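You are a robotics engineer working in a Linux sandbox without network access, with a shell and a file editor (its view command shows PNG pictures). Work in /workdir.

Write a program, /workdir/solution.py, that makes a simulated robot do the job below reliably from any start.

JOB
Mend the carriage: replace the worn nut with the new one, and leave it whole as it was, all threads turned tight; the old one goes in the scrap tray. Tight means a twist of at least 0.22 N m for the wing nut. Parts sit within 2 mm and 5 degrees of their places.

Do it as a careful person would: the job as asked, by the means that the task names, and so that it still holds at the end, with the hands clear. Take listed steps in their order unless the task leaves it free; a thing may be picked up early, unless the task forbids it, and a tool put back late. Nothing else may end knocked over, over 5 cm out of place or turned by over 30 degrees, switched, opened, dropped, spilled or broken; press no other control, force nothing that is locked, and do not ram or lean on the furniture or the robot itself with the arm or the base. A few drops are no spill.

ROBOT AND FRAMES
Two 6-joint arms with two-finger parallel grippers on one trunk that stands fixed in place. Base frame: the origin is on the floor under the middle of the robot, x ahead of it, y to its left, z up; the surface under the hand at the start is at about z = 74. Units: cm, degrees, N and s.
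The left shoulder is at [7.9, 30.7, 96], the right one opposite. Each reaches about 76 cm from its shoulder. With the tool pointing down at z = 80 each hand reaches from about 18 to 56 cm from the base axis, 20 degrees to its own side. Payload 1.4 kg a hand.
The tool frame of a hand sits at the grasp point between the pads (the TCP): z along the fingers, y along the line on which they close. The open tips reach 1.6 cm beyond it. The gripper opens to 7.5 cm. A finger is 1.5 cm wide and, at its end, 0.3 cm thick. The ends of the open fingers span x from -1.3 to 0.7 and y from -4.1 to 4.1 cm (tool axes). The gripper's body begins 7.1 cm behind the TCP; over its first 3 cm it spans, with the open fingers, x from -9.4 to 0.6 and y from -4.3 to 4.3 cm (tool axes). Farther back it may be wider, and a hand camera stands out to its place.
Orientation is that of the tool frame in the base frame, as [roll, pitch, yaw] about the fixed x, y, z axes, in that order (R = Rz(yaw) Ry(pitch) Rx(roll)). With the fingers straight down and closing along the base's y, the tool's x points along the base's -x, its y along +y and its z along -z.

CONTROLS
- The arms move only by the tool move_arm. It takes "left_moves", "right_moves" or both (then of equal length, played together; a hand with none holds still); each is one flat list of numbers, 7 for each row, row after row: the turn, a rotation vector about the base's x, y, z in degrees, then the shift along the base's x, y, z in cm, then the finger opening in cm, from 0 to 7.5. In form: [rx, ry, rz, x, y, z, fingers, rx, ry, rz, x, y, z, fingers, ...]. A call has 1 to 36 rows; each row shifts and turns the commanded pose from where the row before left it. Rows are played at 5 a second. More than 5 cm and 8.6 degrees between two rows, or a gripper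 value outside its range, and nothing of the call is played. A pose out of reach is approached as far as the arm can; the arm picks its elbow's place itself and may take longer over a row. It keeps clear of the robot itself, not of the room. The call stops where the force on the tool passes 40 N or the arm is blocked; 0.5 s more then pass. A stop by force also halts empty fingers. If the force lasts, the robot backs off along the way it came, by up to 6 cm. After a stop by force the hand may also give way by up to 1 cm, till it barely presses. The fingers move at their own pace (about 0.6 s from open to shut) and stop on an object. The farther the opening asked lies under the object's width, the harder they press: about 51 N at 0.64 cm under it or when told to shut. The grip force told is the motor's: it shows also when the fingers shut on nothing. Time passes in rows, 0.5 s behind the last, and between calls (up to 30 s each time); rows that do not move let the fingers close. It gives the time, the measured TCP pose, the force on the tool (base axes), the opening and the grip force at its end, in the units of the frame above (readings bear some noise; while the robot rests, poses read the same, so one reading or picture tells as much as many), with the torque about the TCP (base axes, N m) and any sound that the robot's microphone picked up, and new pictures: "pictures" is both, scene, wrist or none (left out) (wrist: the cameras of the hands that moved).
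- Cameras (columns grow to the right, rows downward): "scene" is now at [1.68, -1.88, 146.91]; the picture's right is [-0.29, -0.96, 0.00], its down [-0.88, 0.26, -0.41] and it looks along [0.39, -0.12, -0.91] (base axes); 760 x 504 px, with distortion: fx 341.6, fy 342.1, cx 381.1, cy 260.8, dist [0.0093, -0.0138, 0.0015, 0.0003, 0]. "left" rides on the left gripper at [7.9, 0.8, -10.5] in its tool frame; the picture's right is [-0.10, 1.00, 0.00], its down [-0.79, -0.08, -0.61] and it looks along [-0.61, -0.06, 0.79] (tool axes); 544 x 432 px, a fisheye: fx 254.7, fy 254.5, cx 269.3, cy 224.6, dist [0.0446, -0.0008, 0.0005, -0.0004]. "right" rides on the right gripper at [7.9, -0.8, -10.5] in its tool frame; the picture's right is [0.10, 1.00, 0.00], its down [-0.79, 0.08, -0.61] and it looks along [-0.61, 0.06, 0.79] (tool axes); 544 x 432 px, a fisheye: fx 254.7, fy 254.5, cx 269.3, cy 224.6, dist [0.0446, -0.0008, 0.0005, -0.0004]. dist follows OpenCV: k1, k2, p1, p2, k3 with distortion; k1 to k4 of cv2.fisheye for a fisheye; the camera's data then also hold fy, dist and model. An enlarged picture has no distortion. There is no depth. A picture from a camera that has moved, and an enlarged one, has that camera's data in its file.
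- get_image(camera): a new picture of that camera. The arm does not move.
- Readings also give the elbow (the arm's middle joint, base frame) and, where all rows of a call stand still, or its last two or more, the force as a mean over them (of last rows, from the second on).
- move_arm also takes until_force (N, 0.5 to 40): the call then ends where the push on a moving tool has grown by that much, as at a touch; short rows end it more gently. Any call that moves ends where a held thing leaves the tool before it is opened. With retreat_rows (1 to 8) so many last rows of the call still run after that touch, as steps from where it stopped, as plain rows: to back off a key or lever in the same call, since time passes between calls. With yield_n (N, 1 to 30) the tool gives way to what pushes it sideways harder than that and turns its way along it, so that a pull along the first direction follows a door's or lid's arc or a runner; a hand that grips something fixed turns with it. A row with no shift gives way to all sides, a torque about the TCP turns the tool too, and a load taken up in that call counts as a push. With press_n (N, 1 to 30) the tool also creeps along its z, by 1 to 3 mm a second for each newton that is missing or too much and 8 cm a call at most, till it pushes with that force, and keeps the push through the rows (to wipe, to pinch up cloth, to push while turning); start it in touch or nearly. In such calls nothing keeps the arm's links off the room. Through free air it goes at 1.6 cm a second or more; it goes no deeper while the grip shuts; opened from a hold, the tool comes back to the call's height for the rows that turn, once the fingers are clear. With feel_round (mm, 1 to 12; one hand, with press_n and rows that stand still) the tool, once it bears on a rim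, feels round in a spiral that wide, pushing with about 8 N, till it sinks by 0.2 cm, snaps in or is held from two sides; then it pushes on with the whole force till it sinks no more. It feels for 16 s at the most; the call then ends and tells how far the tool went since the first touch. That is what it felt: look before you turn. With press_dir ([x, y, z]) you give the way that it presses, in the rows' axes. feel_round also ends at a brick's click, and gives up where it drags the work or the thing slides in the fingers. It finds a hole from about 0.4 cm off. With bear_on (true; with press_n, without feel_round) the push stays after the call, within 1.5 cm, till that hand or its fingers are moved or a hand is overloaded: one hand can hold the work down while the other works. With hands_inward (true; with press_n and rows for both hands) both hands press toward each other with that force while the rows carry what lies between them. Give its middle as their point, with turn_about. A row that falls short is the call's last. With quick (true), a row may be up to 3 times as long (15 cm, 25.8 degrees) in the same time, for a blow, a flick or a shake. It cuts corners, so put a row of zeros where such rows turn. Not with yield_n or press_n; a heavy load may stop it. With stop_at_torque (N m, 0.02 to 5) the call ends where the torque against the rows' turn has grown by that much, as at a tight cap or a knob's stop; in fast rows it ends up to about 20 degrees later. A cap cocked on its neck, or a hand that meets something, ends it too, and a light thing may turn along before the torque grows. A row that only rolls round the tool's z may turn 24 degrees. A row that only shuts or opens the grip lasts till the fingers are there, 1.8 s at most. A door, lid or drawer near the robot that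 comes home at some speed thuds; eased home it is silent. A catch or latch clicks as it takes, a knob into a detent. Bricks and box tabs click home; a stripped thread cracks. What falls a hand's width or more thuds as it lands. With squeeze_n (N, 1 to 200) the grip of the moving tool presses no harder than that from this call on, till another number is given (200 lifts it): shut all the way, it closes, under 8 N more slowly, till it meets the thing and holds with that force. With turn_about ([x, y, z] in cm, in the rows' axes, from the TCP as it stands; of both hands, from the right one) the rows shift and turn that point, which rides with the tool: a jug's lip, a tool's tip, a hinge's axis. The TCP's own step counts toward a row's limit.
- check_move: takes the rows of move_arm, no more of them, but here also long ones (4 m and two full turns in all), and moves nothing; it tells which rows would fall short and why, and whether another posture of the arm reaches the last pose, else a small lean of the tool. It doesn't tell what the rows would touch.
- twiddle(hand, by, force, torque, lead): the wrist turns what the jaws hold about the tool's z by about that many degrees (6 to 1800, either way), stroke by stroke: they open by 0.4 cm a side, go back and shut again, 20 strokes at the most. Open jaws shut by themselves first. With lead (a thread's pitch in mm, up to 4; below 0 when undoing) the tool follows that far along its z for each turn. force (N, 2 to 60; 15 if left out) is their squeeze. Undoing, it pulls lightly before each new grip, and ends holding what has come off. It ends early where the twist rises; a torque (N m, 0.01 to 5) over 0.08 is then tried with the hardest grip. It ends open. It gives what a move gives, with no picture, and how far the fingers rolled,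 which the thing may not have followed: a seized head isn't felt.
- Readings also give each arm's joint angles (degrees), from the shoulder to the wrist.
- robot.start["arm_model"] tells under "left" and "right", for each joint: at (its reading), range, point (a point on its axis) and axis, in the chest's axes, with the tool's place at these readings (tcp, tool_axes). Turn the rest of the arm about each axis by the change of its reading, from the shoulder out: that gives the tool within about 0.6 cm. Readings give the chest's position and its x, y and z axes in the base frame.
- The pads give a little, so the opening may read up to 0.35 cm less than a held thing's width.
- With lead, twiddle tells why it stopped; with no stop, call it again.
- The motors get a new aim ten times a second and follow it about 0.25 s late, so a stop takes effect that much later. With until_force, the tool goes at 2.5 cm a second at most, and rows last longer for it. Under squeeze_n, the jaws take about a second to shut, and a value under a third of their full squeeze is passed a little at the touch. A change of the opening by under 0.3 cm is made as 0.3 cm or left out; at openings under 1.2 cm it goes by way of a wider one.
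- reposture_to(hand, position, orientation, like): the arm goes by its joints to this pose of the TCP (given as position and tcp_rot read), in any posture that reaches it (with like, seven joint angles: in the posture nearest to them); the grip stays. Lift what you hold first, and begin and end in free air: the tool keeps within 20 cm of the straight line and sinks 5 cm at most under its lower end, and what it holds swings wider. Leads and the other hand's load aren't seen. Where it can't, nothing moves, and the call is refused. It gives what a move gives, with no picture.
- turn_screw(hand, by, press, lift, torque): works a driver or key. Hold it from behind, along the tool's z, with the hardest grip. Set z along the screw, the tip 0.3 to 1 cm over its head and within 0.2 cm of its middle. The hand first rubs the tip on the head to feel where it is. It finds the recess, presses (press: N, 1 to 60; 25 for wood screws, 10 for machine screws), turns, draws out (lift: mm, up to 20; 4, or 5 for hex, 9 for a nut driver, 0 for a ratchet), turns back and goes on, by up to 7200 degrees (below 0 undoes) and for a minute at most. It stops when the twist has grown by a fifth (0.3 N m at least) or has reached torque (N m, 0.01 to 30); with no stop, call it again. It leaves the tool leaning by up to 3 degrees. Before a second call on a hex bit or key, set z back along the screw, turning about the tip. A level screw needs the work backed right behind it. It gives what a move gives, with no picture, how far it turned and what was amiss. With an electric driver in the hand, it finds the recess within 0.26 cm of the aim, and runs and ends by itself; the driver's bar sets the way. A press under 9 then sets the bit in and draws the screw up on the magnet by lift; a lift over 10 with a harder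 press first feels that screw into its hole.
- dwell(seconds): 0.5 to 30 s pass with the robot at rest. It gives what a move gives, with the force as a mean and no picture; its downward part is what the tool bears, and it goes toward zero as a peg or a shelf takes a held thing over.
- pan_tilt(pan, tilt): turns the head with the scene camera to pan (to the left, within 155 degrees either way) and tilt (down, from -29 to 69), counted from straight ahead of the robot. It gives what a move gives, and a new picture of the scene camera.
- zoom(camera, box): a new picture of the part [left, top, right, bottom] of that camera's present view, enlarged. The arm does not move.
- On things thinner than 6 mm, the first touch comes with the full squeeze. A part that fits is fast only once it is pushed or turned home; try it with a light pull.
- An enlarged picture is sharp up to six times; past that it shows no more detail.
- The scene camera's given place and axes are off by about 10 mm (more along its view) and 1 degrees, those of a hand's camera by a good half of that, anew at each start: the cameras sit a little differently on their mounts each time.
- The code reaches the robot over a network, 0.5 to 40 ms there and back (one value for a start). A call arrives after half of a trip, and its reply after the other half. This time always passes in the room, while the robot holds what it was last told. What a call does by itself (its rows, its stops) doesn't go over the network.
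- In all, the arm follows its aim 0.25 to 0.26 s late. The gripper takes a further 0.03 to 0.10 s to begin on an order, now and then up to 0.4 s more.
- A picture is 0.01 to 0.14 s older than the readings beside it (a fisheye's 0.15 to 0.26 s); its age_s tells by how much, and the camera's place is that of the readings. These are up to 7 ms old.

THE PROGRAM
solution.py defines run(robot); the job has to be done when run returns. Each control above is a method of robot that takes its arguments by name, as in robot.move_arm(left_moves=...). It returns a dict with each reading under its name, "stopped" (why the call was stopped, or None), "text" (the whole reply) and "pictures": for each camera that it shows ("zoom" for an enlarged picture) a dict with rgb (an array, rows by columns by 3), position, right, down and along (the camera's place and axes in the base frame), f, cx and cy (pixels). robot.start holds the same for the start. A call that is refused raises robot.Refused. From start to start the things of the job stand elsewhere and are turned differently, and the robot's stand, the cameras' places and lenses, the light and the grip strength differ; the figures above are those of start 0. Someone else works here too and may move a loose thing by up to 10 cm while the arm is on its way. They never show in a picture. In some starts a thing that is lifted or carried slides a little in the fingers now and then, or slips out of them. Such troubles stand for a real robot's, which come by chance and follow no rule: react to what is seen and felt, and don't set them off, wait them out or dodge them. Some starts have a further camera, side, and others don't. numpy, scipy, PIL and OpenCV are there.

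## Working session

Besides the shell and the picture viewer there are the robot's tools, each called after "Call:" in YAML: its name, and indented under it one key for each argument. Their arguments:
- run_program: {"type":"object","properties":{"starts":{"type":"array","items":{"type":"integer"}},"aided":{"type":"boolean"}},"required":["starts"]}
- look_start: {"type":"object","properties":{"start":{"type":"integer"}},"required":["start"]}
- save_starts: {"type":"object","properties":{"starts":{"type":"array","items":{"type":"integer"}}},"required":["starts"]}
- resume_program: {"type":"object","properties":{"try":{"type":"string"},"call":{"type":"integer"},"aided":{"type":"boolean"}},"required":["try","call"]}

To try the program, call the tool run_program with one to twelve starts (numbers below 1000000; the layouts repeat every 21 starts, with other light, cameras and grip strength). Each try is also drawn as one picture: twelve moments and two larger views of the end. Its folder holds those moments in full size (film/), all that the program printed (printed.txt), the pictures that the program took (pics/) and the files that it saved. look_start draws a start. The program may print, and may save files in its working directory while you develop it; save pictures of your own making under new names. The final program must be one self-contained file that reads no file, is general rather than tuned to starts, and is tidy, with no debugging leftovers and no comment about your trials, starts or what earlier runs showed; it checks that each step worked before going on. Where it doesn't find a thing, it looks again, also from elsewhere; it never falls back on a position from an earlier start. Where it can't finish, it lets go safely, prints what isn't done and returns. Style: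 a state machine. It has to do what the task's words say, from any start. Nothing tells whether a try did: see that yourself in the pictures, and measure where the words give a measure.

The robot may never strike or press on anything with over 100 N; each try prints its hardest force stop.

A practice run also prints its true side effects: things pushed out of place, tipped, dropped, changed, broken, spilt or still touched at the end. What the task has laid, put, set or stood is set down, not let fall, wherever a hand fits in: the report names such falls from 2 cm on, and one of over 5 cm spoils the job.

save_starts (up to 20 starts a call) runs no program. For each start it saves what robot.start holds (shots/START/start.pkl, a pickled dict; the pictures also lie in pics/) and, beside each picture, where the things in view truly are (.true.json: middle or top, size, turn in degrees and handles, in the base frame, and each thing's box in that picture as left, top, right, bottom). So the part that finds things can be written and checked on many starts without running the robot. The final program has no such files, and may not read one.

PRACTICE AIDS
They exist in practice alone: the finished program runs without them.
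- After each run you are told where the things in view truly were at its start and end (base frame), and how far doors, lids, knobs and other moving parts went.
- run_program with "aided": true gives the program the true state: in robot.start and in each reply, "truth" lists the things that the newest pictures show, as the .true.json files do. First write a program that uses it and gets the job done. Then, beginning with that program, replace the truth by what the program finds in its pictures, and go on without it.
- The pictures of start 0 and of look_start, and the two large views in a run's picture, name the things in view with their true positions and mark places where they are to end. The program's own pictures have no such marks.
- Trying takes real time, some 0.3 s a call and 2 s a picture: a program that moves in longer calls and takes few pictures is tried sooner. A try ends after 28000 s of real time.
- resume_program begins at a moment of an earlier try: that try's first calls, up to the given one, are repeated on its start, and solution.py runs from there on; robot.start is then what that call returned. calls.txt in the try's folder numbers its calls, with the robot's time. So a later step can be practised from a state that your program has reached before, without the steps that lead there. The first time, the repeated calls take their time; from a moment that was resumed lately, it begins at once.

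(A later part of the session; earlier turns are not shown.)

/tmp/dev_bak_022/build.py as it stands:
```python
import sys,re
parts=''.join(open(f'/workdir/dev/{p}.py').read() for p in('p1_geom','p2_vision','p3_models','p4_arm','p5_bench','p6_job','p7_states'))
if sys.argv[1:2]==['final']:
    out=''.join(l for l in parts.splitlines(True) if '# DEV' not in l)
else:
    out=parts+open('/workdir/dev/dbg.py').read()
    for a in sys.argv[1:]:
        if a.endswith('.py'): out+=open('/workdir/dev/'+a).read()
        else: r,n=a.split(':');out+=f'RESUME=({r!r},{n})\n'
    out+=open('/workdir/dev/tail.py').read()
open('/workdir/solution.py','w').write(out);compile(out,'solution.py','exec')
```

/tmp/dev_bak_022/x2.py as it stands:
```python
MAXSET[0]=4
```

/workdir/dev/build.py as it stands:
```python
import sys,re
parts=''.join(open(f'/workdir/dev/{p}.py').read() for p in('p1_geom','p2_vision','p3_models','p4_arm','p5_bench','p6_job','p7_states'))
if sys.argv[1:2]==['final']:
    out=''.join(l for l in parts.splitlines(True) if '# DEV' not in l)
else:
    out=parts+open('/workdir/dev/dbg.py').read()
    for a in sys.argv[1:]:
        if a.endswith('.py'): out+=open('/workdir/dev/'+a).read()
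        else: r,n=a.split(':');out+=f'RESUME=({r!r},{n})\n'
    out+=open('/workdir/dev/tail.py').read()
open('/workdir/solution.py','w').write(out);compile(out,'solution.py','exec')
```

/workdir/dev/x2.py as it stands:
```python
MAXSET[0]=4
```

```bash
cd /workdir/dev; cat p5_bench.py
```

```text
# ---------------------------------------------------------------- the things on the table

TABLE = 74.
TRUNK = 18.         # the robot's own body reaches this far forward
CELL = .25
GRID = np.stack(np.meshgrid(np.arange(TRUNK, 80, CELL), np.arange(-62, 56, CELL), indexing='ij'), -1)
UPRIGHT = spread(1.5, 1.5, 5, .5, .5, .5)
ANYHOW = spread(6, 6, 6, .5, .5, .5)
LOOSE = spread(10, 10, 20, 1.5, 1.5, 1.5)
ROUGH = spread(4, 4, 5, 3, 3, 3)
ON_STUD = spread(1.5, 1.5, 10, .05, .05, .3)
TUMBLED = 35        # degrees of tilt


def on_grid(layer, points):
    index = np.round((points[..., :2] - GRID[0, 0]) / CELL).astype(int)
    return layer[tuple(np.moveaxis(np.clip(index, 0, np.array(layer.shape) - 1), -1, 0))]


def at_height(height):
    return np.dstack([GRID, np.full(GRID.shape[:2], TABLE + height)])


def chart(view, camera, height):
    """Blueness and lightness of a level plane in the picture; the table's are 1, and white has no blueness."""
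    X = carry(inv(camera), at_height(height))
    red, green, blue = np.moveaxis(view.colours(view.project(X)), -1, 0)
    seen = view.shows(X) & (red + green + blue > 30) & (norm(X, axis=-1) < 3 * (camera[2, 3] - TABLE))
    blueness = 2 * np.log((blue + 1) / (red + 1))
    table = seen & (blueness > .3)
    if not table.any():
        raise Setback('the table is not in view')
    table &= blueness > np.percentile(blueness[table], 80) - .4
    return [np.where(seen, layer, np.nan)
            for layer in (1 + blueness - np.median(blueness[table]), green / np.median(green[table]))]


def patches(mask, low, high):
    """Connected parts of a chart's mask whose area lies between low and high."""
    count, labels, stats, _ = cv2.connectedComponentsWithStats(mask.astype(np.uint8))
    return [labels == i for i in range(1, count) if low < stats[i, cv2.CC_STAT_AREA] * CELL ** 2 < high]


class Thing:
    """A thing rests at a pose, rides in a hand at an offset, or is lost."""

    def __init__(self, name, shape):
        self.name, self.shape, self.grip = name, shape, shape.grips[0]
        self.rest, self.holder, self.offset, self.gap, self.lost = None, None, None, None, True

    @property
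    def pose(self):
        return self.holder.hand @ self.offset if self.holder else self.rest

    @property
    def tumbled(self):
        return self.shape.side_grip is not None and self.rest is not None and tilt(self.rest) > TUMBLED

    def lay(self, M):
        if self.holder:
            self.holder.load = None
        self.rest, self.holder, self.lost = M, None, False

    def ride(self, arm):
        """The closing fingers have centred the thing and squared it to their pads."""
        offset = inv(arm.hand) @ self.pose
        middle, square = carry(offset, self.grip.middle), np.zeros(3)
        if self.grip.yaw is not None and self.grip.on_flats:
            across = (offset @ turn(z=self.grip.yaw))[:3, 1]
            square = np.degrees(np.cross(across * np.sign(across[1]), (0, 1, 0)))
        self.offset = pose(middle * (1, 0, 1)) @ turn(*square) @ pose(-middle) @ offset
        self.holder, self.gap, arm.load = arm, arm.width, self

    def headings(self, step):
        """Guesses at the heading of a lost thing; all of them look the same after half a turn."""
        return np.arange(-90, 90, step) + (0 if self.pose is None else heading(self.pose))

    def corners(self, margin=0.):
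        a, b, height = self.shape.size
        return np.array(list(product((-a - margin, a + margin), (-b - margin, 0, b + margin), (0, height))))

    def grasp(self, M, yaw, lean, over=0.):
        """The tool's pose for a grip on this thing resting at M, or this far over it; the hand follows its tilt."""
        if self.tumbled:
            H = tool_at(carry(M, self.grip.middle), yaw, lean) @ shift(-.1, 0, -.8)
            return shift(z=over + max(0, TABLE + .1 - carry(H, hand_points(0))[:4, 2].min())) @ H
        upright = flat(M, M[2, 3])
        tips = carry(upright, self.grip.middle) + (0, 0, over + .5 * np.sin(np.radians(abs(lean))))
        return M @ inv(upright) @ tool_at(tips, yaw, lean) @ shift(-.1, 0, -1.6)


class Bench:
    """What the hands' cameras have shown of the table and the things on it."""

    def __init__(self):
        self.carriage, self.tray = Thing('carriage', WHOLE_CARRIAGE), Thing('scrap tray', TRAY)
        self.plate = Thing('keeper plate', PLATE)
        self.worn, self.new = Thing('worn nut', WORN_NUT), Thing('new nut', NEW_NUT)
        self.wings = [Thing('wing nut', WING_NUT) for _ in STUDS]
        self.things = [self.carriage, self.tray, self.plate, self.worn, self.new, *self.wings]
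        self.free = np.zeros(GRID.shape[:2], bool)
        self.white = self.free.copy()
        self.leaflet = np.zeros(self.free.shape)

    def seat(self, thing):
        """Where a part belongs on the carriage."""
        if thing in self.wings:
            return self.carriage.pose @ shift(0, STUDS[self.wings.index(thing)], WING_SEAT)
        return self.carriage.pose @ shift(z=PLATE_SEAT if thing is self.plate else NUT_SEAT)

    def height(self, thing):
        return thing.pose[2, 3] - self.seat(thing)[2, 3]

    def is_over_seat(self, thing, within=1.):
        return not thing.lost and norm((thing.pose - self.seat(thing))[:2, 3]) < within

    def is_seated(self, thing):
        return self.is_over_seat(thing, .25) and self.height(thing) < .25 and tilt(thing.pose) < 3

    def is_scrapped(self):
        if self.worn.lost or self.tray.lost:
            return False
        return np.abs((inv(self.tray.pose) @ self.worn.pose)[:3, 3]).max() < 4.5

    def others(self, thing):
        return [other for other in self.things if other is not thing and not other.lost]

    def heights(self, points, margin, but=None):
        """How high the things reach under these points."""
        top = np.where(points[..., 0] < TRUNK, 25, on_grid(self.leaflet, points)) + TABLE
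        for thing in self.others(but):
            if not thing.holder:
                X = carry(inv(flat(thing.pose, 0)), points)
                for S in thing.shape.solids:
                    inside = (X @ S[:-2, :3].T + S[:-2, 3]).max(-1) < margin
                    top = np.maximum(top, inside * (thing.pose[2, 3] - S[-2, 3] + SINK))
        return top

    def map(self, arm, view):
        """Note the bare table, and the leaflet as a slope that rises from its front edge."""
        blueness, lightness = chart(view, arm.camera, 0)
        self.free |= blueness > .75
        self.white |= (np.abs(blueness) < .5) & (lightness > 1.4) & (GRID[..., 0] > 30)
        self.leaflet[:] = 0
        unknown = self.heights(at_height(0), 3.) == TABLE
        outline = np.zeros(self.free.shape, np.uint8)
        for patch in patches(self.white & ~self.free & unknown, 25, np.inf):
            cv2.fillConvexPoly(outline, cv2.convexHull(cv2.findNonZero(patch.astype(np.uint8))), 1)
        outline = cv2.dilate(outline & ~self.free, cv2.getStructuringElement(cv2.MORPH_ELLIPSE, (15, 15)))
        self.leaflet = outline * np.minimum(2 + 2.75 * CELL * np.cumsum(outline, axis=0), 27)

    def sight(self, arm, thing, guesses, offsets, doubt, view=None, least=None):
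        """Fit the thing's edges near one of the guessed poses, moved by one of the offsets."""
        doffsets = offsets  # DEV
        step = max(np.diff(np.unique(offsets)).max(initial=0), .05)
        if view is None:
            reach = np.abs(offsets).max()
            view = arm.zoom(np.vstack([carry(M, thing.corners(reach)) for M in guesses]), 10)
        to_camera = inv(arm.camera)
        blockers = placed(hand_solids(arm.width), inv(arm.mount))
        for other in self.others(thing):
            blockers += placed(other.shape.solids, to_camera @ other.pose)
        gap = float(np.clip(.7 * step * view.f[0] / norm((to_camera @ guesses[0])[:3, 3]), 2, 8))
        model, offsets = thing.shape.edges, offsets @ to_camera[:3, :3].T
        best = fit(view, to_camera @ guesses[0], model, doubt, (10, 6, 4, 3, 3), blockers)
        starts = [to_camera @ M for M in guesses]
        for _ in range(1 + (thing is self.new)):
            if best.share > .92 and best.count >= 50:
                break
            for M in scan(view, starts, offsets, model, gap, blockers, keep=3 + len(starts) // 200):
                match = fit(view, M, model, doubt, (round(3 * gap) + 2, round(1.5 * gap) + 2, 4, 3, 3), blockers)
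                best = max(best, match, key=Match.worth)
            starts, offsets = [best.M @ turn(z=angle) for angle in sweep(90, 6)], lattice(.05, .05, .05, .05)
        if thing.holder and best.share < .9:    # seen end-on, a part fits nearly as well a little nearer or farther
            starts = [pose(stretch * best.M[:3, 3]) @ best.M for stretch in sweep(.045, .015)]
            best = max((fit(view, M, model, doubt, (4, 3, 3), blockers) for M in starts), key=Match.worth)
        dsight(self, arm, thing, guesses, doffsets, doubt, view, best)  # DEV
        return best if best.share > (least or thing.shape.least) and best.count >= 30 else None

    def see_carriage(self, arm, view=None):
        """Correct the arm's filter by the carriage, if enough of it is in view."""
        C = self.carriage.pose
        X = carry(inv(arm.camera) @ C, self.carriage.corners())
        shown = arm.lens.shows(X).sum()
        eye = (inv(C) @ arm.camera)[:3, 3]
        if shown < 4 or norm(eye) > 48 or eye[2] < WING_SEAT + .35 * norm(eye[:2]):
            return False
        match = self.sight(arm, self.carriage, [C], lattice(.2, .8, .8), UPRIGHT, view)
        if not (match and norm((arm.camera @ match.M - C)[:3, 3]) < (1.5 if match.share > .85 else .5)):
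            guesses = [C @ turn(z=angle) for angle in sweep(4, 4)]
            match = shown >= 8 and self.search_carriage(arm, guesses, lattice(.4, 3.2, 3.2, 2.4))
        if match:
            arm.learn(C, match)
        return bool(match)

    def search_carriage(self, arm, guesses, offsets):
        """A rough match, which a closer picture has to bear out."""
        rough = self.sight(arm, self.carriage, guesses, offsets, ROUGH, least=.45)
        if rough:
            guesses = [arm.camera @ pose(stretch * rough.M[:3, 3]) @ rough.M for stretch in sweep(.12, .03)]
            match = self.sight(arm, self.carriage, guesses, lattice(.2, .8, .8, .4), ROUGH, least=.83)
            if match and match.count > 80 and tilt(arm.camera @ match.M) < 12:
                return match
        return None

    def cover(self, covered):
        """Count the plate's outline among the carriage's edges while it lies on its seat."""
        self.carriage.shape = BARE_CARRIAGE
        if covered:
            plate = flat(inv(self.carriage.pose) @ self.plate.pose, PLATE_SEAT)
            self.carriage.shape = replace(BARE_CARRIAGE, edges=partial(whole_carriage_edges, plate=plate))

    def accept(self, arm, thing, match, least=0.):
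        """Take a match for the thing at rest, if it is one: upright on a level surface, or clearly seen on one."""
        if not match:
            return False
        M = arm.camera @ match.M
        if any(other.shape is thing.shape and norm((other.pose - M)[:2, 3]) < 1.5 for other in self.others(thing)):
            return False
        floor = TABLE if thing is self.tray else float(self.heights(M[:3, 3], 0, thing))
        if tilt(M) < 6 and abs(M[2, 3] - floor) < 1.2 and floor < TABLE + .5:
            arm.learn(flat(M, floor), match, loose=True)
            thing.lay(flat(arm.camera @ match.M, floor))
            return True
        X = carry(M, thing.corners(-.6))
        supported = X[:, 2].min() > TABLE - 2 and (X[:, 2] - self.heights(X, .5, thing)).min() < 1
        if supported and match.share > least and match.worth() > 25:
            thing.lay(M)
            return True
        return False

    def see_again(self, arm, thing):
        """Measure a thing close to where it was last known to rest."""
        guesses = [spin(thing.pose, angle) for angle in sweep(8, 8)]
        if tilt(thing.pose) > 8:
            match = self.sight(arm, thing, guesses, lattice(.15, 1.5, 1.5, 1.2), LOOSE, least=.45)
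            return self.accept(arm, thing, match)
        if self.is_over_seat(thing):
            return self.see_near_seat(arm, thing, max(1., 2 * self.height(thing)))
        return any(self.accept(arm, thing, self.sight(arm, thing, guesses, offsets, UPRIGHT))
                   for offsets in (lattice(.1, 1, 1), lattice(.15, 2.4, 2.4)))

    def see_near_seat(self, arm, thing, rise):
        """Measure a part that lies on the carriage, up to rise over its seat."""
        low = flat(thing.pose, self.seat(thing)[2, 3] + rise / 2)
        match = self.sight(arm, thing, [low @ turn(z=angle) for angle in sweep(5, 5)],
                           lattice(.1, .3, .3, rise / 2), UPRIGHT)
        if match:
            thing.lay(arm.camera @ match.M)
        return bool(match)

    def see_on_stud(self, arm, wing):
        """Measure a wing nut's angle and height on its stud."""
        seat = self.seat(wing)
        view = arm.zoom(carry(seat, lattice(4, 4, 4)), 25)
        if not self.see_carriage(arm, view):
            self.see_plate_again(arm)
        guesses = [seat @ shift(z=.4) @ turn(z=angle) for angle in range(0, 180, 6)]
        for play in (0, .16):
            match = self.sight(arm, wing, guesses, lattice(.08, play, play, .56), ON_STUD, view)
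            if match:
                wing.lay(arm.camera @ match.M)
                return True
        return False

    def see_plate_again(self, arm):
        """The plate may have shifted within its play."""
        self.cover(False)
        if self.see_carriage(arm):
            self.see_near_seat(arm, self.plate, .2)
        self.cover(True)

    def see_held(self, arm):
        """Measure how the load sits in the fingers."""
        thing, grip = arm.load, arm.hand @ shift(z=1.2)
        for tips, spins, reach in ((sweep(12, 4), [0], .6), (sweep(40, 5), sweep(10, 10), 1.2)):
            guesses = [grip @ turn(y=tip) @ inv(grip) @ thing.pose @ turn(z=z) for tip, z in product(tips, spins)]
            match = self.sight(arm, thing, guesses, lattice(.1, reach, 0, reach) @ arm.hand[:3, :3].T, ANYHOW)
            if match:
                thing.offset = arm.mount @ match.M
                return True
        return False

    def candidates(self, arm, thing, view):
        """Middles of the patches of colour that may be this thing, the nearest to its last place first."""
        shape = WHOLE_CARRIAGE if thing is self.carriage else thing.shape
        height = WING_SEAT if thing is self.carriage else shape.size[2] / 2
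        blueness, cells = chart(view, arm.camera, height)[0], at_height(height)
        mask = (shape.tint[0] < blueness) & (blueness < shape.tint[1])
        if thing is not self.carriage:
            eye = arm.camera[:3, 3]
            floor = eye + (cells - eye) * (eye[2] - TABLE) / (eye[2] - TABLE - height)
            mask[mask] = ~hidden(floor[mask], eye, placed(hand_solids(arm.width, .5), arm.hand))
            for other in self.others(thing):
                if (other.shape.tint == GREY) == (shape.tint == GREY):
                    known, solids = mask.copy(), [S - (0, 0, 0, .3) for S in other.shape.solids]
                    known[mask] = hidden(floor[mask], eye, placed(solids, other.pose))
                    if known.any() and other.shape.area > 2 * shape.area:   # the thing may lie on it
                        known &= blueness < np.percentile(blueness[known], 35) + 1
                    mask &= ~known
        mask = cv2.medianBlur(mask.astype(np.uint8), 5)
        middles = [cells[patch].mean(0) for patch in patches(mask, shape.area / 4, shape.area * 2.5)]
        middles = [p for p in middles if not on_grid(self.leaflet, p)]
        last = arm.hand if thing.pose is None else thing.pose
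        return sorted(middles, key=lambda p: norm(p - last[:3, 3]))[:4]

    def hunches_standing(self, thing, middles):
        """Guesses, offsets and doubt for a thing that stands on the table at one of these middles."""
        step, reach = (.4, 3.2) if thing.shape.area > 50 else (.15, 1.5)
        for x, y, _ in middles:
            guesses = [shift(x, y, TABLE) @ turn(z=angle) for angle in thing.headings(10)]
            yield guesses, lattice(step, reach, reach), UPRIGHT

    def hunches_on_top(self, thing):
        """The same for the level tops of the other things round its last place."""
        places = lattice(CELL, 11, 11) + flat(thing.pose, 0)[:3, 3]
        floors = self.heights(places, 0, thing)
        for floor, count in zip(*np.unique(floors, return_counts=True)):
            if TABLE < floor < TABLE + 5 and count * CELL ** 2 > 15:
                level = places[floors == floor]
                middle = level[np.argmin(norm(level - level.mean(0), axis=1))]
                guesses = [pose(middle) @ shift(z=floor) @ turn(z=angle) for angle in thing.headings(12)]
                yield guesses, level - middle, ANYHOW

    def hunches_tumbled(self, thing, middles, eye):
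        """The same for a part that leans on something or lies on its side."""
        half, flat_part = thing.shape.size[2] / 2, thing is self.plate
        turns = [R @ turn(z=angle) for R in attitudes(75 if flat_part else 180)
                 for angle in thing.headings(10 if flat_part else 20)]
        offsets = lattice(.4, 2, 2) if flat_part else lattice(.15, .9, .9)
        for middle in middles:
            ray = middle + np.linspace(.4, 0, 30)[:, None] * (eye - middle)
            middle = ray[ray[:, 2] < self.heights(ray, 0, thing) + half + .7][0]
            yield [pose(middle) @ R @ shift(z=-half) for R in turns], offsets, LOOSE

    def spot(self, arm, thing, hunches):
        """Follow the hunches and take the best match; an upright one wins a tie, but has to be clear."""
        matches = []
        for match in filter(None, (self.sight(arm, thing, *hunch) for hunch in hunches)):
            matches.append(match)
            if match.share > .95 and match.count > 70:
                break
        matches.sort(key=lambda match: match.worth() * (1.1 if tilt(arm.camera @ match.M) < 3 else 1), reverse=True)
        return any(self.accept(arm, thing, match, .82 * (tilt(arm.camera @ match.M) < 8)) for match in matches)

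    def spot_on_seat(self, arm, thing):
        """See if a lost part has dropped back to where it belongs."""
        seat = self.seat(thing)
        if thing is self.tray or norm((thing.pose - seat)[:2, 3]) > 12:
            return False
        if thing in self.wings:
            return self.see_on_stud(arm, thing)
        guesses = [seat @ shift(z=1) @ turn(z=angle) for angle in sweep(10, 5)]
        match = self.sight(arm, thing, guesses, lattice(.2, 1.2, 1.2, 1.2), ANYHOW, least=.85)
        if match:
            thing.lay(arm.camera @ match.M)
        return bool(match)

    def search(self, arm, thing, close):
        """Try every way of spotting a lost thing; close to its last place, also on top of the others."""
        self.see_carriage(arm)
        middles = self.candidates(arm, thing, arm.look())
        hunches = list(self.hunches_standing(thing, middles))
        if thing is not self.tray:
            hunches += self.hunches_tumbled(thing, middles[:2], arm.camera[:3, 3])
            hunches += self.hunches_on_top(thing) if close else []
        return close and self.spot_on_seat(arm, thing) or self.spot(arm, thing, hunches)

    def call_roll(self, arm):
        """Notice a thing that has been moved by the bare table in its place."""
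        view = arm.look()
        for thing in self.others(arm.load):
            if abs(thing.pose[2, 3] - TABLE) < .1:
                blueness = chart(view, arm.camera, thing.shape.size[2] / 2)[0]
                if (on_grid(blueness, carry(thing.pose, lattice(CELL, 1.5, 1.5))) > .75).all():
                    thing.lost = True
                    raise Setback(f'the {thing.name} has been moved')

    def spot_carriage(self, arm):
        """Search a wide picture for the carriage while the camera's pose is still rough."""
        eye = arm.camera[:3, 3]
        for middle in self.candidates(arm, self.carriage, arm.look()):
            guesses = [pose(middle + stretch * (middle - eye)) @ shift(z=-WING_SEAT) @ turn(z=angle)
                       for stretch in sweep(.14, .07) for angle in range(-90, 90, 6)]
            match = self.search_carriage(arm, guesses, lattice(.6, 4.2, 4.2))
            if match:
                if self.carriage.lost:
                    self.carriage.lay(flat(arm.camera @ match.M, TABLE))
                    for part in (self.plate, self.worn, *self.wings):
                        part.lay(self.seat(part))
                flip = round(heading(inv(self.carriage.pose) @ arm.camera @ match.M) / 180) * 180
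                arm.learn(self.carriage.pose @ turn(z=flip), match)
                return
```

```bash
cd /workdir/dev; mkdir -p bak/062 && cp p*.py bak/062/; python3 build.py x2.py x12.py; ls /workdir
```

```text
dev
kin0.py
lay.py
pics
runs
shots
solution.py
start0
```

Call:
run_program:
  starts: [302,304,306,309,311,313,315,318]
  aided: true

```text
start 302: the program ran to its end; ended at 3156 s after 2041 calls; force stops 0; side effects: none; picture: runs/062_start302/film.png
truly, at the start (base frame, cm): new nut middle [43.2, 28.9, 76.0], turned -153.0 degrees; keeper plate middle [48.5, 2.0, 78.4], turned -90.0 degrees; wing nut middle [48.5, 8.4, 79.9], turned -90.0 degrees; wing nut middle [48.5, -4.4, 79.9], turned -90.0 degrees; worn nut middle [48.5, 2.0, 79.2], turned -90.0 degrees; scrap tray top [51.0, -34.0, 74.4], turned -93.0 degrees; leaflet middle [72.1, 9.7, 87.3], turned -88.0 degrees
truly, at the end (base frame, cm): new nut middle [39.3, -1.1, 76.0], turned 28.0 degrees; keeper plate middle [34.1, 3.1, 74.4], turned -93.0 degrees; wing nut middle [48.8, 18.6, 75.1], turned -18.0 degrees; wing nut middle [49.1, -14.2, 75.1], turned -162.0 degrees; worn nut middle [52.0, -34.2, 76.4], turned -28.0 degrees; scrap tray top [51.0, -34.0, 74.4], turned -93.0 degrees; scrap tray middle [51.0, -34.0, 75.4], turned -93.0 degrees
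  setback in recover the left arm was stopped: stopped in row 6 (left hand): the held thing left the tool; the commanded pose is now the measured one 411
  setback in recover the left arm was stopped: stopped in row 6 (left hand): the held thing left the tool; the commanded pose is now the measured one 446
OK   worn nut 386..455 from [-8.68  2.17  6.48] h0.0 t1.5 | [-9.04  1.58  3.2 ] h1.6 t112.1 > [-16.26  10.33   2.36] h16.1 t97.8 > [-15.76  11.04   0.  ] h-76.1 t0.0
OK   worn nut 476..533 from [-6.85  1.35  6.1 ] h-76.3 t0.8 | [-6.08  2.66  3.43] h-152.4 t119.3 > [-13.42  16.78   0.  ] h160.1 t0.0
OK   worn nut 555..615 from [-8.69  0.3   6.18] h152.8 t0.9 | [-7.3   1.56  2.53] h153.6 t79.8 > [-14.65  15.54   0.  ] h121.5 t0.0
OK   worn nut 636..683 from [-8.63 -1.9   5.91] h121.4 t1.0 | [-8.82 -1.52  2.75] h126.0 t88.6 > [-14.7   15.58   0.  ] h80.1 t0.0
OK   worn nut 704..760 from [-8.93  3.63  3.31] h80.2 t0.7 | [-9.78  4.59  0.77] h148.8 t12.8
OK   worn nut 786..793 from [-3.18 -0.45  6.14] h148.9 t1.0 | [-0.6  -0.17  3.66] h0.5 t11.1
OK   new nut 856..870 from [-6.08  5.62  8.42] h-12.6 t1.4 | [-8.17  7.44  0.  ] h-15.4 t0.0
OK   new nut 887..939 from [-2.82  2.71  8.51] h-6.7 t2.4 | [-5.61  6.37  0.25] h9.6 t24.1
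  setback in recover the right arm was stopped: stopped in row 7 (right hand): the held thing left the tool; the commanded pose is now the measured one 1064
  setback in recover the new nut did not come up with the hand 1107
  setback in recover the new nut was not found 1491
  setback in recover the new nut did not come up with the hand 1691
  setback in recover the new nut was not found 2041
FAIL new nut 957..2041 from [ 0.88 -0.26  6.41] h0.5 t2.3 | [-7.72 -5.77  1.53] h-78.7 t99.4 > [-8.21 -4.19  1.64] h-0.9 t96.7 > [-8.57 -4.79  2.81] h-91.5 t101.9
STOPPED

start 304: the program ran to its end; ended at 1998 s after 1525 calls; force stops 0; side effects: none; picture: runs/062_start304/film.png
truly, at the start (base frame, cm): new nut middle [34.6, 28.8, 76.0], turned 73.0 degrees; keeper plate middle [48.5, 12.0, 78.4], turned -90.0 degrees; wing nut middle [48.5, 18.4, 79.9], turned -90.0 degrees; wing nut middle [48.5, 5.6, 79.9], turned -90.0 degrees; worn nut middle [48.5, 12.0, 79.2], turned -90.0 degrees; scrap tray top [51.0, -24.0, 74.4], turned -93.0 degrees; scrap tray middle [51.0, -24.0, 75.4], turned -93.0 degrees
truly, at the end (base frame, cm): new nut middle [27.9, 12.5, 76.0], turned -83.0 degrees; keeper plate middle [33.1, 11.7, 74.4], turned -89.0 degrees; wing nut middle [48.6, 29.4, 75.1], turned -1.0 degrees; wing nut middle [48.1, -5.1, 75.1], turned -39.0 degrees; worn nut middle [51.4, -24.0, 76.4], turned 20.0 degrees; scrap tray top [51.0, -24.0, 74.4], turned -93.0 degrees; scrap tray middle [51.0, -24.0, 75.4], turned -93.0 degrees
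OK   worn nut 379..421 from [-5.76 -2.36  5.8 ] h0.1 t1.6 | [-6.78  5.47  2.54] h-85.3 t87.5 > [-20.89   1.32   0.  ] h98.2 t0.0
OK   worn nut 440..513 from [-6.85  2.05  5.9 ] h120.6 t1.0 | [-10.64   0.29   4.74] h38.0 t179.9 > [-20.84  -1.74   2.61] h-55.2 t102.7 > [-20.61   1.21   0.  ] h-143.2 t0.0
OK   worn nut 532..581 from [-4.98  0.1   6.05] h-120.7 t0.7 | [-1.44 -0.08  3.77] h148.9 t17.3
OK   worn nut 607..654 from [-8.56 -0.84  6.14] h149.0 t1.8 | [-5.95 -0.06  2.74] h99.5 t102.0 > [-21.39   1.17   0.  ] h-86.9 t0.0
OK   worn nut 674..724 from [-9.88 -1.56  4.63] h-57.5 t1.1 | [-10.19  -0.3    0.71] h-107.2 t13.4
OK   worn nut 746..792 from [-8.61 -0.44  5.95] h-99.4 t1.0 | [-7.72 -0.31  2.75] h-169.7 t87.9 > [-20.65   1.46   0.  ] h24.2 t0.0
OK   new nut 849..863 from [-4.74  1.92  5.87] h-2.2 t1.0 | [-7.58  3.29  0.  ] h-3.1 t0.0
OK   new nut 880..894 from [-4.17  1.77  6.48] h-1.9 t1.2 | [-7.37  3.91  0.  ] h-11.3 t0.0
OK   new nut 911..969 from [-0.9   0.62  6.54] h-2.3 t1.5 | [-9.05 -5.46  2.4 ] h78.4 t104.7 > [-21.09   0.78   0.  ] h-79.2 t0.0
OK   new nut 988..1033 from [-0.71 -0.47  5.92] h-2.3 t1.3 | [-7.24  7.67  2.48] h-147.3 t104.3 > [-19.53   0.12   0.  ] h89.3 t0.0
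  setback in recover the new nut was not found 1173
  setback in recover the new nut was not found 1261
  setback in recover the new nut was not found 1349
  setback in recover the new nut was not found 1437
  setback in recover the new nut was not found 1525
FAIL new nut 1049..1525 from [-0.78 -0.3   6.05] h177.2 t1.2 | [-10.88   2.6    2.49] h-165.0 t101.6
STOPPED

start 306: the program ran to its end; ended at 1669 s after 1287 calls; force stops 0; side effects: none; picture: runs/062_start306/film.png
truly, at the start (base frame, cm): new nut middle [28.2, 19.8, 76.0], turned 6.0 degrees; keeper plate middle [48.5, 12.0, 78.4], turned -90.0 degrees; wing nut middle [48.5, 18.4, 79.9], turned -90.0 degrees; wing nut middle [48.5, 5.6, 79.9], turned -90.0 degrees; worn nut middle [48.5, 12.0, 79.2], turned -90.0 degrees; scrap tray top [51.0, -24.0, 74.4], turned -93.0 degrees; scrap tray middle [51.0, -24.0, 75.4], turned -93.0 degrees
truly, at the end (base frame, cm): new nut middle [28.5, 7.7, 76.0], turned 61.0 degrees; keeper plate middle [36.7, 17.4, 74.4], turned -87.0 degrees; wing nut middle [48.9, 29.0, 75.1], turned 1.0 degrees; wing nut middle [19.1, 14.7, 74.8], turned -69.0 degrees; worn nut middle [51.5, -23.9, 76.4], turned 133.0 degrees; scrap tray top [51.0, -24.0, 74.4], turned -93.0 degrees; scrap tray middle [51.0, -24.0, 75.4], turned -93.0 degrees
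OK   worn nut 398..460 from [-8.46  1.82  6.41] h-0.3 t1.7 | [-8.13  0.75  2.42] h-26.3 t89.3 > [-19.59  -1.57   0.  ] h136.9 t0.0
  setback in recover the left arm was stopped: stopped in row 8 (left hand): the held thing left the tool; the commanded pose is now the measured one 515
recover: the worn nut slipped out of the fingers
OK   worn nut 482..524 from [-9.81  2.3   4.63] h151.7 t1.1 | [-10.2    2.     0.98] h64.1 t0.1 > [-18.3   -1.54   0.  ] h96.9 t0.0
OK   worn nut 545..595 from [-5.11 -0.92  5.98] h111.5 t1.2 | [-1.58 -0.22  3.82] h22.8 t16.9
OK   worn nut 624..631 from [-2.44 -1.38  6.28] h30.7 t2.2 | [-0.07 -0.07  4.09] h0.2 t0.3
OK   worn nut 657..664 from [-3.08 -0.67  6.05] h0.1 t1.3 | [-0.32 -0.07  3.63] h0.4 t10.6
OK   worn nut 727..777 from [-9.68 -0.5   4.44] h1.9 t1.3 | [-9.95 -0.97  0.86] h-44.7 t17.5
OK   new nut 834..879 from [-4.64  0.75  5.86] h-12.1 t1.9 | [-7.65  1.01  2.3 ] h-8.3 t78.4 > [-19.9    0.16   0.  ] h-95.9 t0.0
OK   new nut 895..947 from [-2.24 -0.66  6.15] h-7.6 t2.2 | [-7.71  0.19  2.4 ] h0.3 t79.0 > [-18.88  -1.24   0.  ] h-95.1 t0.0
OK   new nut 963..1010 from [-5.32 -0.92  6.05] h-29.2 t1.8 | [-9.48 -1.    0.86] h-46.3 t1.0
OK   new nut 1029..1093 from [ 0.47 -0.69  6.27] h-0.4 t1.7 | [-7.18  0.77  2.66] h-43.6 t89.5 > [-18.86  -0.98   0.  ] h-107.1 t0.0
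OK   new nut 1109..1176 from [-0.77 -0.52  6.3 ] h-177.9 t1.1 | [-8.25 -9.08  1.74] h163.2 t98.1 > [-20.16  -0.83   0.  ] h91.1 t0.0
  setback in step the wing nut has been moved 1196
ENDED the right arm was stopped: stopped in row 5 (right hand): the held thing left the tool; the commanded pose is now the measured one 1287
STOPPED

start 309: the program ran to its end; ended at 2489 s after 1848 calls; force stops 0; side effects: none; picture: runs/062_start309/film.png
truly, at the start (base frame, cm): new nut middle [39.9, 21.7, 76.0], turned 148.0 degrees; keeper plate middle [53.5, 7.0, 78.4], turned -90.0 degrees; wing nut middle [53.5, 13.4, 79.9], turned -90.0 degrees; wing nut middle [53.5, 0.6, 79.9], turned -90.0 degrees; worn nut middle [53.5, 7.0, 79.2], turned -90.0 degrees; scrap tray top [56.0, -29.0, 74.4], turned -93.0 degrees; scrap tray middle [56.0, -29.0, 75.4], turned -93.0 degrees
truly, at the end (base frame, cm): new nut middle [53.5, 7.0, 79.2], turned -90.0 degrees; keeper plate middle [53.5, 7.0, 78.4], turned -90.0 degrees; wing nut middle [49.2, 23.8, 75.1], turned -6.0 degrees; wing nut middle [48.8, 1.6, 76.3], turned 153.0 degrees; worn nut middle [56.5, -29.0, 76.4], turned 177.0 degrees; scrap tray top [56.0, -29.0, 74.4], turned -93.0 degrees; scrap tray middle [56.0, -29.0, 75.4], turned -93.0 degrees; leaflet middle [84.8, 14.2, 87.3], turned -103.0 degrees
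8.38   6.46   2.28] h129.1 t97.5 > [-25.83   3.59   2.28] h43.0 t95.7 > [-26.31   3.88   2.35] h-5.6 t94.9 > [-26.36   3.94   2.28] h-46.1 t94.1 > [-25.9    3.79   2.38] h-37.2 t97.4 > [-26.13   4.21   2.98] h-136.2 t104.0 > [-25.56   3.64   2.35] h153.5 t97.3 > [-23.55   1.52   0.  ] h62.6 t0.0
  setback the new nut has been moved 871
OK   worn nut 921..933 from [-10.22   0.74   6.27] h59.6 t1.4 | [-9.25  0.09  0.  ] h-27.3 t0.0
OK   worn nut 961..1041 from [-8.46 -0.17  6.32] h-20.1 t1.5 | [-17.09   2.75   3.06] h-24.4 t111.9 > [-26.89   7.56   2.37] h-115.5 t97.0 > [-19.27 -20.38   0.  ] h-173.1 t0.0
  setback the left arm was stopped: stopped in row 6 (left hand): the held thing left the tool; the commanded pose is now the measured one 1062
recover: the worn nut slipped out of the fingers
OK   new nut 1125..1213 from [-1.32  0.71  8.58] h13.7 t2.3 | [-13.05  -4.7    2.21] h-79.2 t100.6 > [-27.85   5.21   0.  ] h-29.8 t0.0
  setback the left arm was stopped: stopped in row 6 (left hand): the held thing left the tool; the commanded pose is now the measured one 1229
recover: the new nut slipped out of the fingers
OK   new nut 1254..1300 from [-0.08 -0.95  6.49] h-1.3 t2.3 | [-1.77 -0.66  4.  ] h-5.6 t0.2
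OK   new nut 1322..1362 from [-0.87 -6.51  9.59] h-7.0 t3.5 | [-6.87 -2.9   2.51] h89.8 t102.4 > [-26.36   4.48   0.  ] h-11.7 t0.0
  setback in recover the wing nut has been moved 1432
OK   new nut 1377..1468 from [ 0.4  -0.7   6.52] h-0.2 t2.5 | [-15.59   8.68   0.36] h-47.9 t10.9
OK   keeper plate 1537..1545 from [-0.32 -0.45  9.42] h0.2 t1.4 | [-7.53 -0.2   0.  ] h0.4 t0.0
OK   keeper plate 1602..1644 from [ 0.5  -0.71 10.28] h0.0 t1.7 | [-6.11 -0.32  0.77] h-0.1 t19.3
  setback the left arm was stopped: stopped in row 11 (left hand): the held thing left the tool; the commanded pose is now the measured one 1661
recover: the keeper plate slipped out of the fingers
  setback in step the keeper plate did not come up with the hand 1684
  setback the wing nut is not where it was 1775
OK   wing nut 1800..1813 from [-6.41 -7.09  6.78] h70.0 t1.8 | [-8.57 -7.34  0.  ] h72.1 t0.0
  setback in recover the wing nut cannot be reached 1844
  setback in recover the wing nut cannot be reached 1845
  setback in recover the wing nut cannot be reached 1846
  setback in recover the wing nut cannot be reached 1847
  setback in recover the wing nut cannot be reached 1848
FAIL wing nut 1835..1848 from [-7.78 -5.06  6.53] h61.9 t0.3 | [-4.65 -5.56  0.89] h63.1 t0.5
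STOPPED

start 311: the program ran to its end; ended at 2425 s after 1822 calls; force stops 0; side effects: none; picture: runs/062_start311/film.png
truly, at the start (base frame, cm): new nut middle [53.1, 32.8, 76.0], turned 135.0 degrees; keeper plate middle [53.5, 12.0, 78.4], turned -90.0 degrees; wing nut middle [53.5, 18.4, 79.9], turned -90.0 degrees; wing nut middle [53.5, 5.6, 79.9], turned -90.0 degrees; worn nut middle [53.5, 12.0, 79.2], turned -90.0 degrees; scrap tray top [56.0, -24.0, 74.4], turned -93.0 degrees; scrap tray middle [56.0, -24.0, 75.4], turned -93.0 degrees
truly, at the end (base frame, cm): 
OK   worn nut 504..554 from [-6.77 -0.68  6.51] h-0.3 t1.6 | [-2.7  -0.32  4.04] h-91.2 t0.3
OK   worn nut 576..587 from [-3.    0.04  6.1 ] h-91.3 t1.2 | [-0.47  0.28  4.08] h-61.2 t6.8
  setback the worn nut is not where it was 592
OK   worn nut 662..751 from [-6.84 -1.3   6.18] h-118.9 t1.4 | [-15.31   2.95   2.31] h-137.9 t96.4 > [-22.14   9.44   2.29] h93.8 t97.7 > [-19.92 -24.7    0.  ] h-138.8 t0.0
OK   worn nut 778..790 from [-10.4    1.95   4.58] h-108.9 t1.3 | [-8.4   1.55  0.  ] h161.5 t0.0
  setback the keeper plate has been moved 807
OK   new nut 896..952 from [0.43 0.81 8.95] h1.4 t3.0 | [-7.65  2.82  2.58] h58.5 t105.5 > [-20.85   6.6    0.  ] h72.6 t0.0
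OK   new nut 969..1090 from [-2.4   0.24  5.99] h4.5 t1.5 | [-9.38 -0.18  2.26] h-36.2 t97.4 > [-21.63   3.56   0.  ] h72.9 t0.0
OK   new nut 1105..1163 from [-1.31  0.01  6.09] h6.6 t1.6 | [-12.15  -1.81   1.86] h-37.4 t100.8 > [-20.68   6.86   0.  ] h-147.0 t0.0
OK   new nut 1178..1189 from [-5.55  0.95  6.07] h-174.0 t2.3 | [-9.48  1.98  0.  ] h-171.4 t0.0
OK   new nut 1206..1257 from [-2.57  0.2   6.73] h-176.8 t2.1 | [-10.41   1.73   1.79] h-117.6 t96.8 > [-20.65   6.76   0.  ] h-83.8 t0.0
OK   keeper plate 1330..1379 from [-9.    0.29  4.69] h-0.5 t1.3 | [-8.36 -0.02  0.59] h-11.3 t9.5
OK   keeper plate 1405..1413 from [-8.47  0.6   6.01] h-0.0 t0.9 | [-7.8   0.63  0.  ] h-0.0 t0.0
  setback in recover the keeper plate met something on its way down 1503
  setback in recover the wing nut has been moved 1512
  setback in recover the keeper plate met something on its way down 1565
  setback in recover the wing nut is not where it was 1596
OK   keeper plate 1461..1638 from [-2.   -1.01  9.41] h0.0 t1.1 | [-11.03  -2.69   0.58] h-2.6 t14.2
  setback in step the keeper plate slipped out of the fingers 1660
recover: the keeper plate slipped out of the fingers
  setback the wing nut is not where it was 1731
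OK   wing nut 1765..1776 from [-7.74 -7.13  6.04] h50.5 t0.3 | [-7.54 -6.76  0.  ] h50.3 t0.0
OK   wing nut 1807..1822 from [-9.18 -7.44  2.8 ] h58.3 t0.6 | [-7.94 -6.91  0.  ] h57.6 t0.0
STOPPED

start 313: the program ran to its end; ended at 1538 s after 1121 calls; force stops 0; side effects: none; picture: runs/062_start313/film.png
truly, at the start (base frame, cm): new nut middle [61.3, 17.4, 76.0], turned 74.0 degrees; keeper plate middle [48.5, -3.0, 78.4], turned -90.0 degrees; wing nut middle [48.5, 3.4, 79.9], turned -90.0 degrees; wing nut middle [48.5, -9.4, 79.9], turned -90.0 degrees; worn nut middle [48.5, -3.0, 79.2], turned -90.0 degrees; scrap tray top [51.0, -39.0, 74.4], turned -93.0 degrees; scrap tray middle [51.0, -39.0, 75.4], turned -93.0 degrees
truly, at the end (base frame, cm): new nut middle [37.6, -17.3, 76.0], turned -176.0 degrees; keeper plate middle [37.1, -2.5, 74.4], turned -86.0 degrees; wing nut middle [48.2, 13.6, 75.1], turned -17.0 degrees; wing nut middle [48.2, -23.6, 74.8], turned -68.0 degrees; worn nut middle [51.6, -38.9, 76.4], turned 145.0 degrees; scrap tray top [51.0, -39.0, 74.4], turned -93.0 degrees; scrap tray middle [51.0, -39.0, 75.4], turned -93.0 degrees; leaflet middle [79.9, -3.6, 87.3], turned -88.0 degrees
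  setback the worn nut did not come up with the hand 391
  setback the right arm was stopped: stopped in row 4 (right hand): the held thing left the tool; the commanded pose is now the measured one 434
recover: the worn nut slipped out of the fingers
OK   worn nut 469..480 from [  1.2  -11.25   8.61] h-112.0 t1.4 | [  5.8  -23.75   0.  ] h161.0 t0.0
  setback in recover the right arm was stopped: stopped in row 7 (right hand): the held thing left the tool; the commanded pose is now the measured one 533
recover: the worn nut slipped out of the fingers
OK   worn nut 504..542 from [  1.51 -13.21   6.63] h168.8 t1.3 | [  0.44 -11.48   1.  ] h137.5 t20.5 > [ -6.49 -15.86   0.  ] h25.1 t0.0
OK   worn nut 565..607 from [  1.18 -12.18   7.46] h18.7 t1.6 | [ -4.02 -18.34   2.24] h59.6 t97.4 > [-14.01 -14.32   0.  ] h-5.6 t0.0
OK   worn nut 626..673 from [ 1.39 -9.2   7.91] h-16.7 t1.1 | [13.25 -7.23  2.76] h-67.6 t102.3 > [-13.64 -15.04   0.  ] h132.7 t0.0
OK   new nut 731..738 from [5.23 6.12 9.24] h-4.6 t3.0 | [10.21  9.05  0.  ] h2.5 t0.0
OK   new nut 761..807 from [ 1.98 -0.    8.52] h-0.1 t3.3 | [13.78 -4.53  2.69] h27.0 t102.6 > [-13.56  15.27   0.  ] h2.4 t0.0
OK   new nut 827..921 from [0.63 1.04 7.65] h0.1 t3.3 | [-10.87   1.88   4.76] h26.9 t179.7 > [-14.99  12.77   2.42] h-146.0 t102.3 > [-13.65  15.04   0.  ] h161.2 t0.0
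OK   new nut 941..997 from [-2.04  2.19  7.39] h178.6 t3.1 | [-7.27  4.78  2.69] h-160.9 t88.3 > [-13.61  15.57   0.  ] h96.3 t0.0
OK   new nut 1019..1101 from [-0.72  1.09  7.06] h2.3 t2.2 | [-15.91   2.18   1.95] h-90.8 t72.7 > [-14.97 -14.59   0.  ] h-98.8 t0.0
  setback in step the wing nut has been moved 1117
ENDED the right arm was stopped: stopped in row 6 (right hand): the held thing left the tool; the commanded pose is now the measured one 1121
STOPPED

start 315: the program ran to its end; ended at 1133 s after 800 calls; force stops 0; side effects: none; picture: runs/062_start315/film.png
truly, at the start (base frame, cm): new nut middle [62.6, -0.2, 76.0], turned -75.0 degrees; keeper plate middle [48.5, -8.0, 78.4], turned -90.0 degrees; wing nut middle [48.5, -1.6, 79.9], turned -90.0 degrees; wing nut middle [48.5, -14.4, 79.9], turned -90.0 degrees; worn nut middle [48.5, -8.0, 79.2], turned -90.0 degrees; scrap tray top [51.0, -44.0, 74.4], turned -93.0 degrees; scrap tray middle [51.0, -44.0, 75.4], turned -93.0 degrees
truly, at the end (base frame, cm): new nut middle [70.9, -1.1, 76.0], turned -45.0 degrees; keeper plate middle [36.3, -14.2, 74.4], turned -90.0 degrees; wing nut middle [37.9, -2.2, 75.1], turned -138.0 degrees; wing nut middle [44.8, -30.9, 75.1], turned 64.0 degrees; worn nut middle [51.5, -44.2, 76.4], turned -150.0 degrees; scrap tray top [51.0, -44.0, 74.4], turned -93.0 degrees; leaflet middle [85.5, -20.9, 87.3], turned -106.0 degrees; scrap tray middle [51.0, -44.0, 75.4], turned -93.0 degrees
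  setback in recover the right arm was stopped: stopped in row 5 (right hand): the held thing left the tool; the commanded pose is now the measured one 414
OK   worn nut 383..456 from [  1.83 -13.3    8.74] h-16.8 t2.3 | [ 10.19 -21.26   2.4 ] h-89.0 t103.6 > [ 10.37 -20.69   2.33] h-100.8 t97.0 > [-21.04  -6.72   0.  ] h-15.5 t0.0
OK   worn nut 476..515 from [  1.58 -14.03   7.86] h-63.4 t1.5 | [  4.96 -14.88   2.86] h-101.8 t103.1 > [-20.71  -6.09   0.  ] h-178.0 t0.0
  setback the wing nut has been moved 530
OK   worn nut 590..629 from [ 0.83 -3.52  8.33] h154.1 t1.2 | [0.37 0.43 5.24] h128.1 t77.7 > [-20.96  -7.4    0.  ] h4.0 t0.0
OK   worn nut 653..664 from [ 1.16 -8.92  8.62] h-37.6 t1.7 | [ 12.96 -16.73   0.  ] h-127.6 t0.0
OK   worn nut 691..702 from [ 1.59 -5.14  8.62] h-111.7 t2.8 | [ 0.09 -0.22  4.06] h164.4 t10.6
  setback in recover the new nut lies on its side 796
  setback in recover the new nut lies on its side 797
  setback in recover the new nut lies on its side 798
  setback in recover the new nut lies on its side 799
  setback in recover the new nut lies on its side 800
FAIL new nut 769..800 from [2.   0.94 8.19] h0.6 t3.6 | [23.33  8.15  2.82] h46.2 t102.3
STOPPED

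start 318: the program ran to its end; ended at 1264 s after 1025 calls; force stops 0; side effects: none; picture: runs/062_start318/film.png
truly, at the start (base frame, cm): new nut middle [52.7, 20.8, 76.0], turned -151.0 degrees; keeper plate middle [48.5, -3.0, 78.4], turned -90.0 degrees; wing nut middle [48.5, 3.4, 79.9], turned -90.0 degrees; worn nut middle [48.5, -3.0, 79.2], turned -90.0 degrees; scrap tray top [51.0, -39.0, 74.4], turned -93.0 degrees; scrap tray middle [51.0, -39.0, 75.4], turned -93.0 degrees
truly, at the end (base frame, cm): new nut middle [52.7, 20.8, 76.0], turned -151.0 degrees; keeper plate middle [36.9, -2.5, 74.4], turned -90.0 degrees; wing nut middle [44.4, 13.9, 75.1], turned -22.0 degrees; wing nut middle [49.1, -20.4, 75.1], turned -167.0 degrees; worn nut middle [57.0, -8.7, 76.0], turned 12.0 degrees; scrap tray top [51.0, -39.0, 74.4], turned -93.0 degrees; scrap tray middle [51.0, -39.0, 75.4], turned -93.0 degrees
OK   worn nut 419..459 from [  1.37 -11.16   8.39] h-12.3 t1.9 | [  9.58 -19.97   2.46] h-18.7 t102.4 > [-13.82 -15.17   0.  ] h-70.2 t0.0
  setback in recover the worn nut was not found 620
  setback in recover the worn nut was not found 759
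  setback in recover the worn nut was not found 849
  setback in recover the worn nut was not found 935
  setback in recover the worn nut was not found 1025
FAIL worn nut 482..1025 from [ 1.15 -9.15  8.28] h-73.8 t1.5 | 
STOPPED
```

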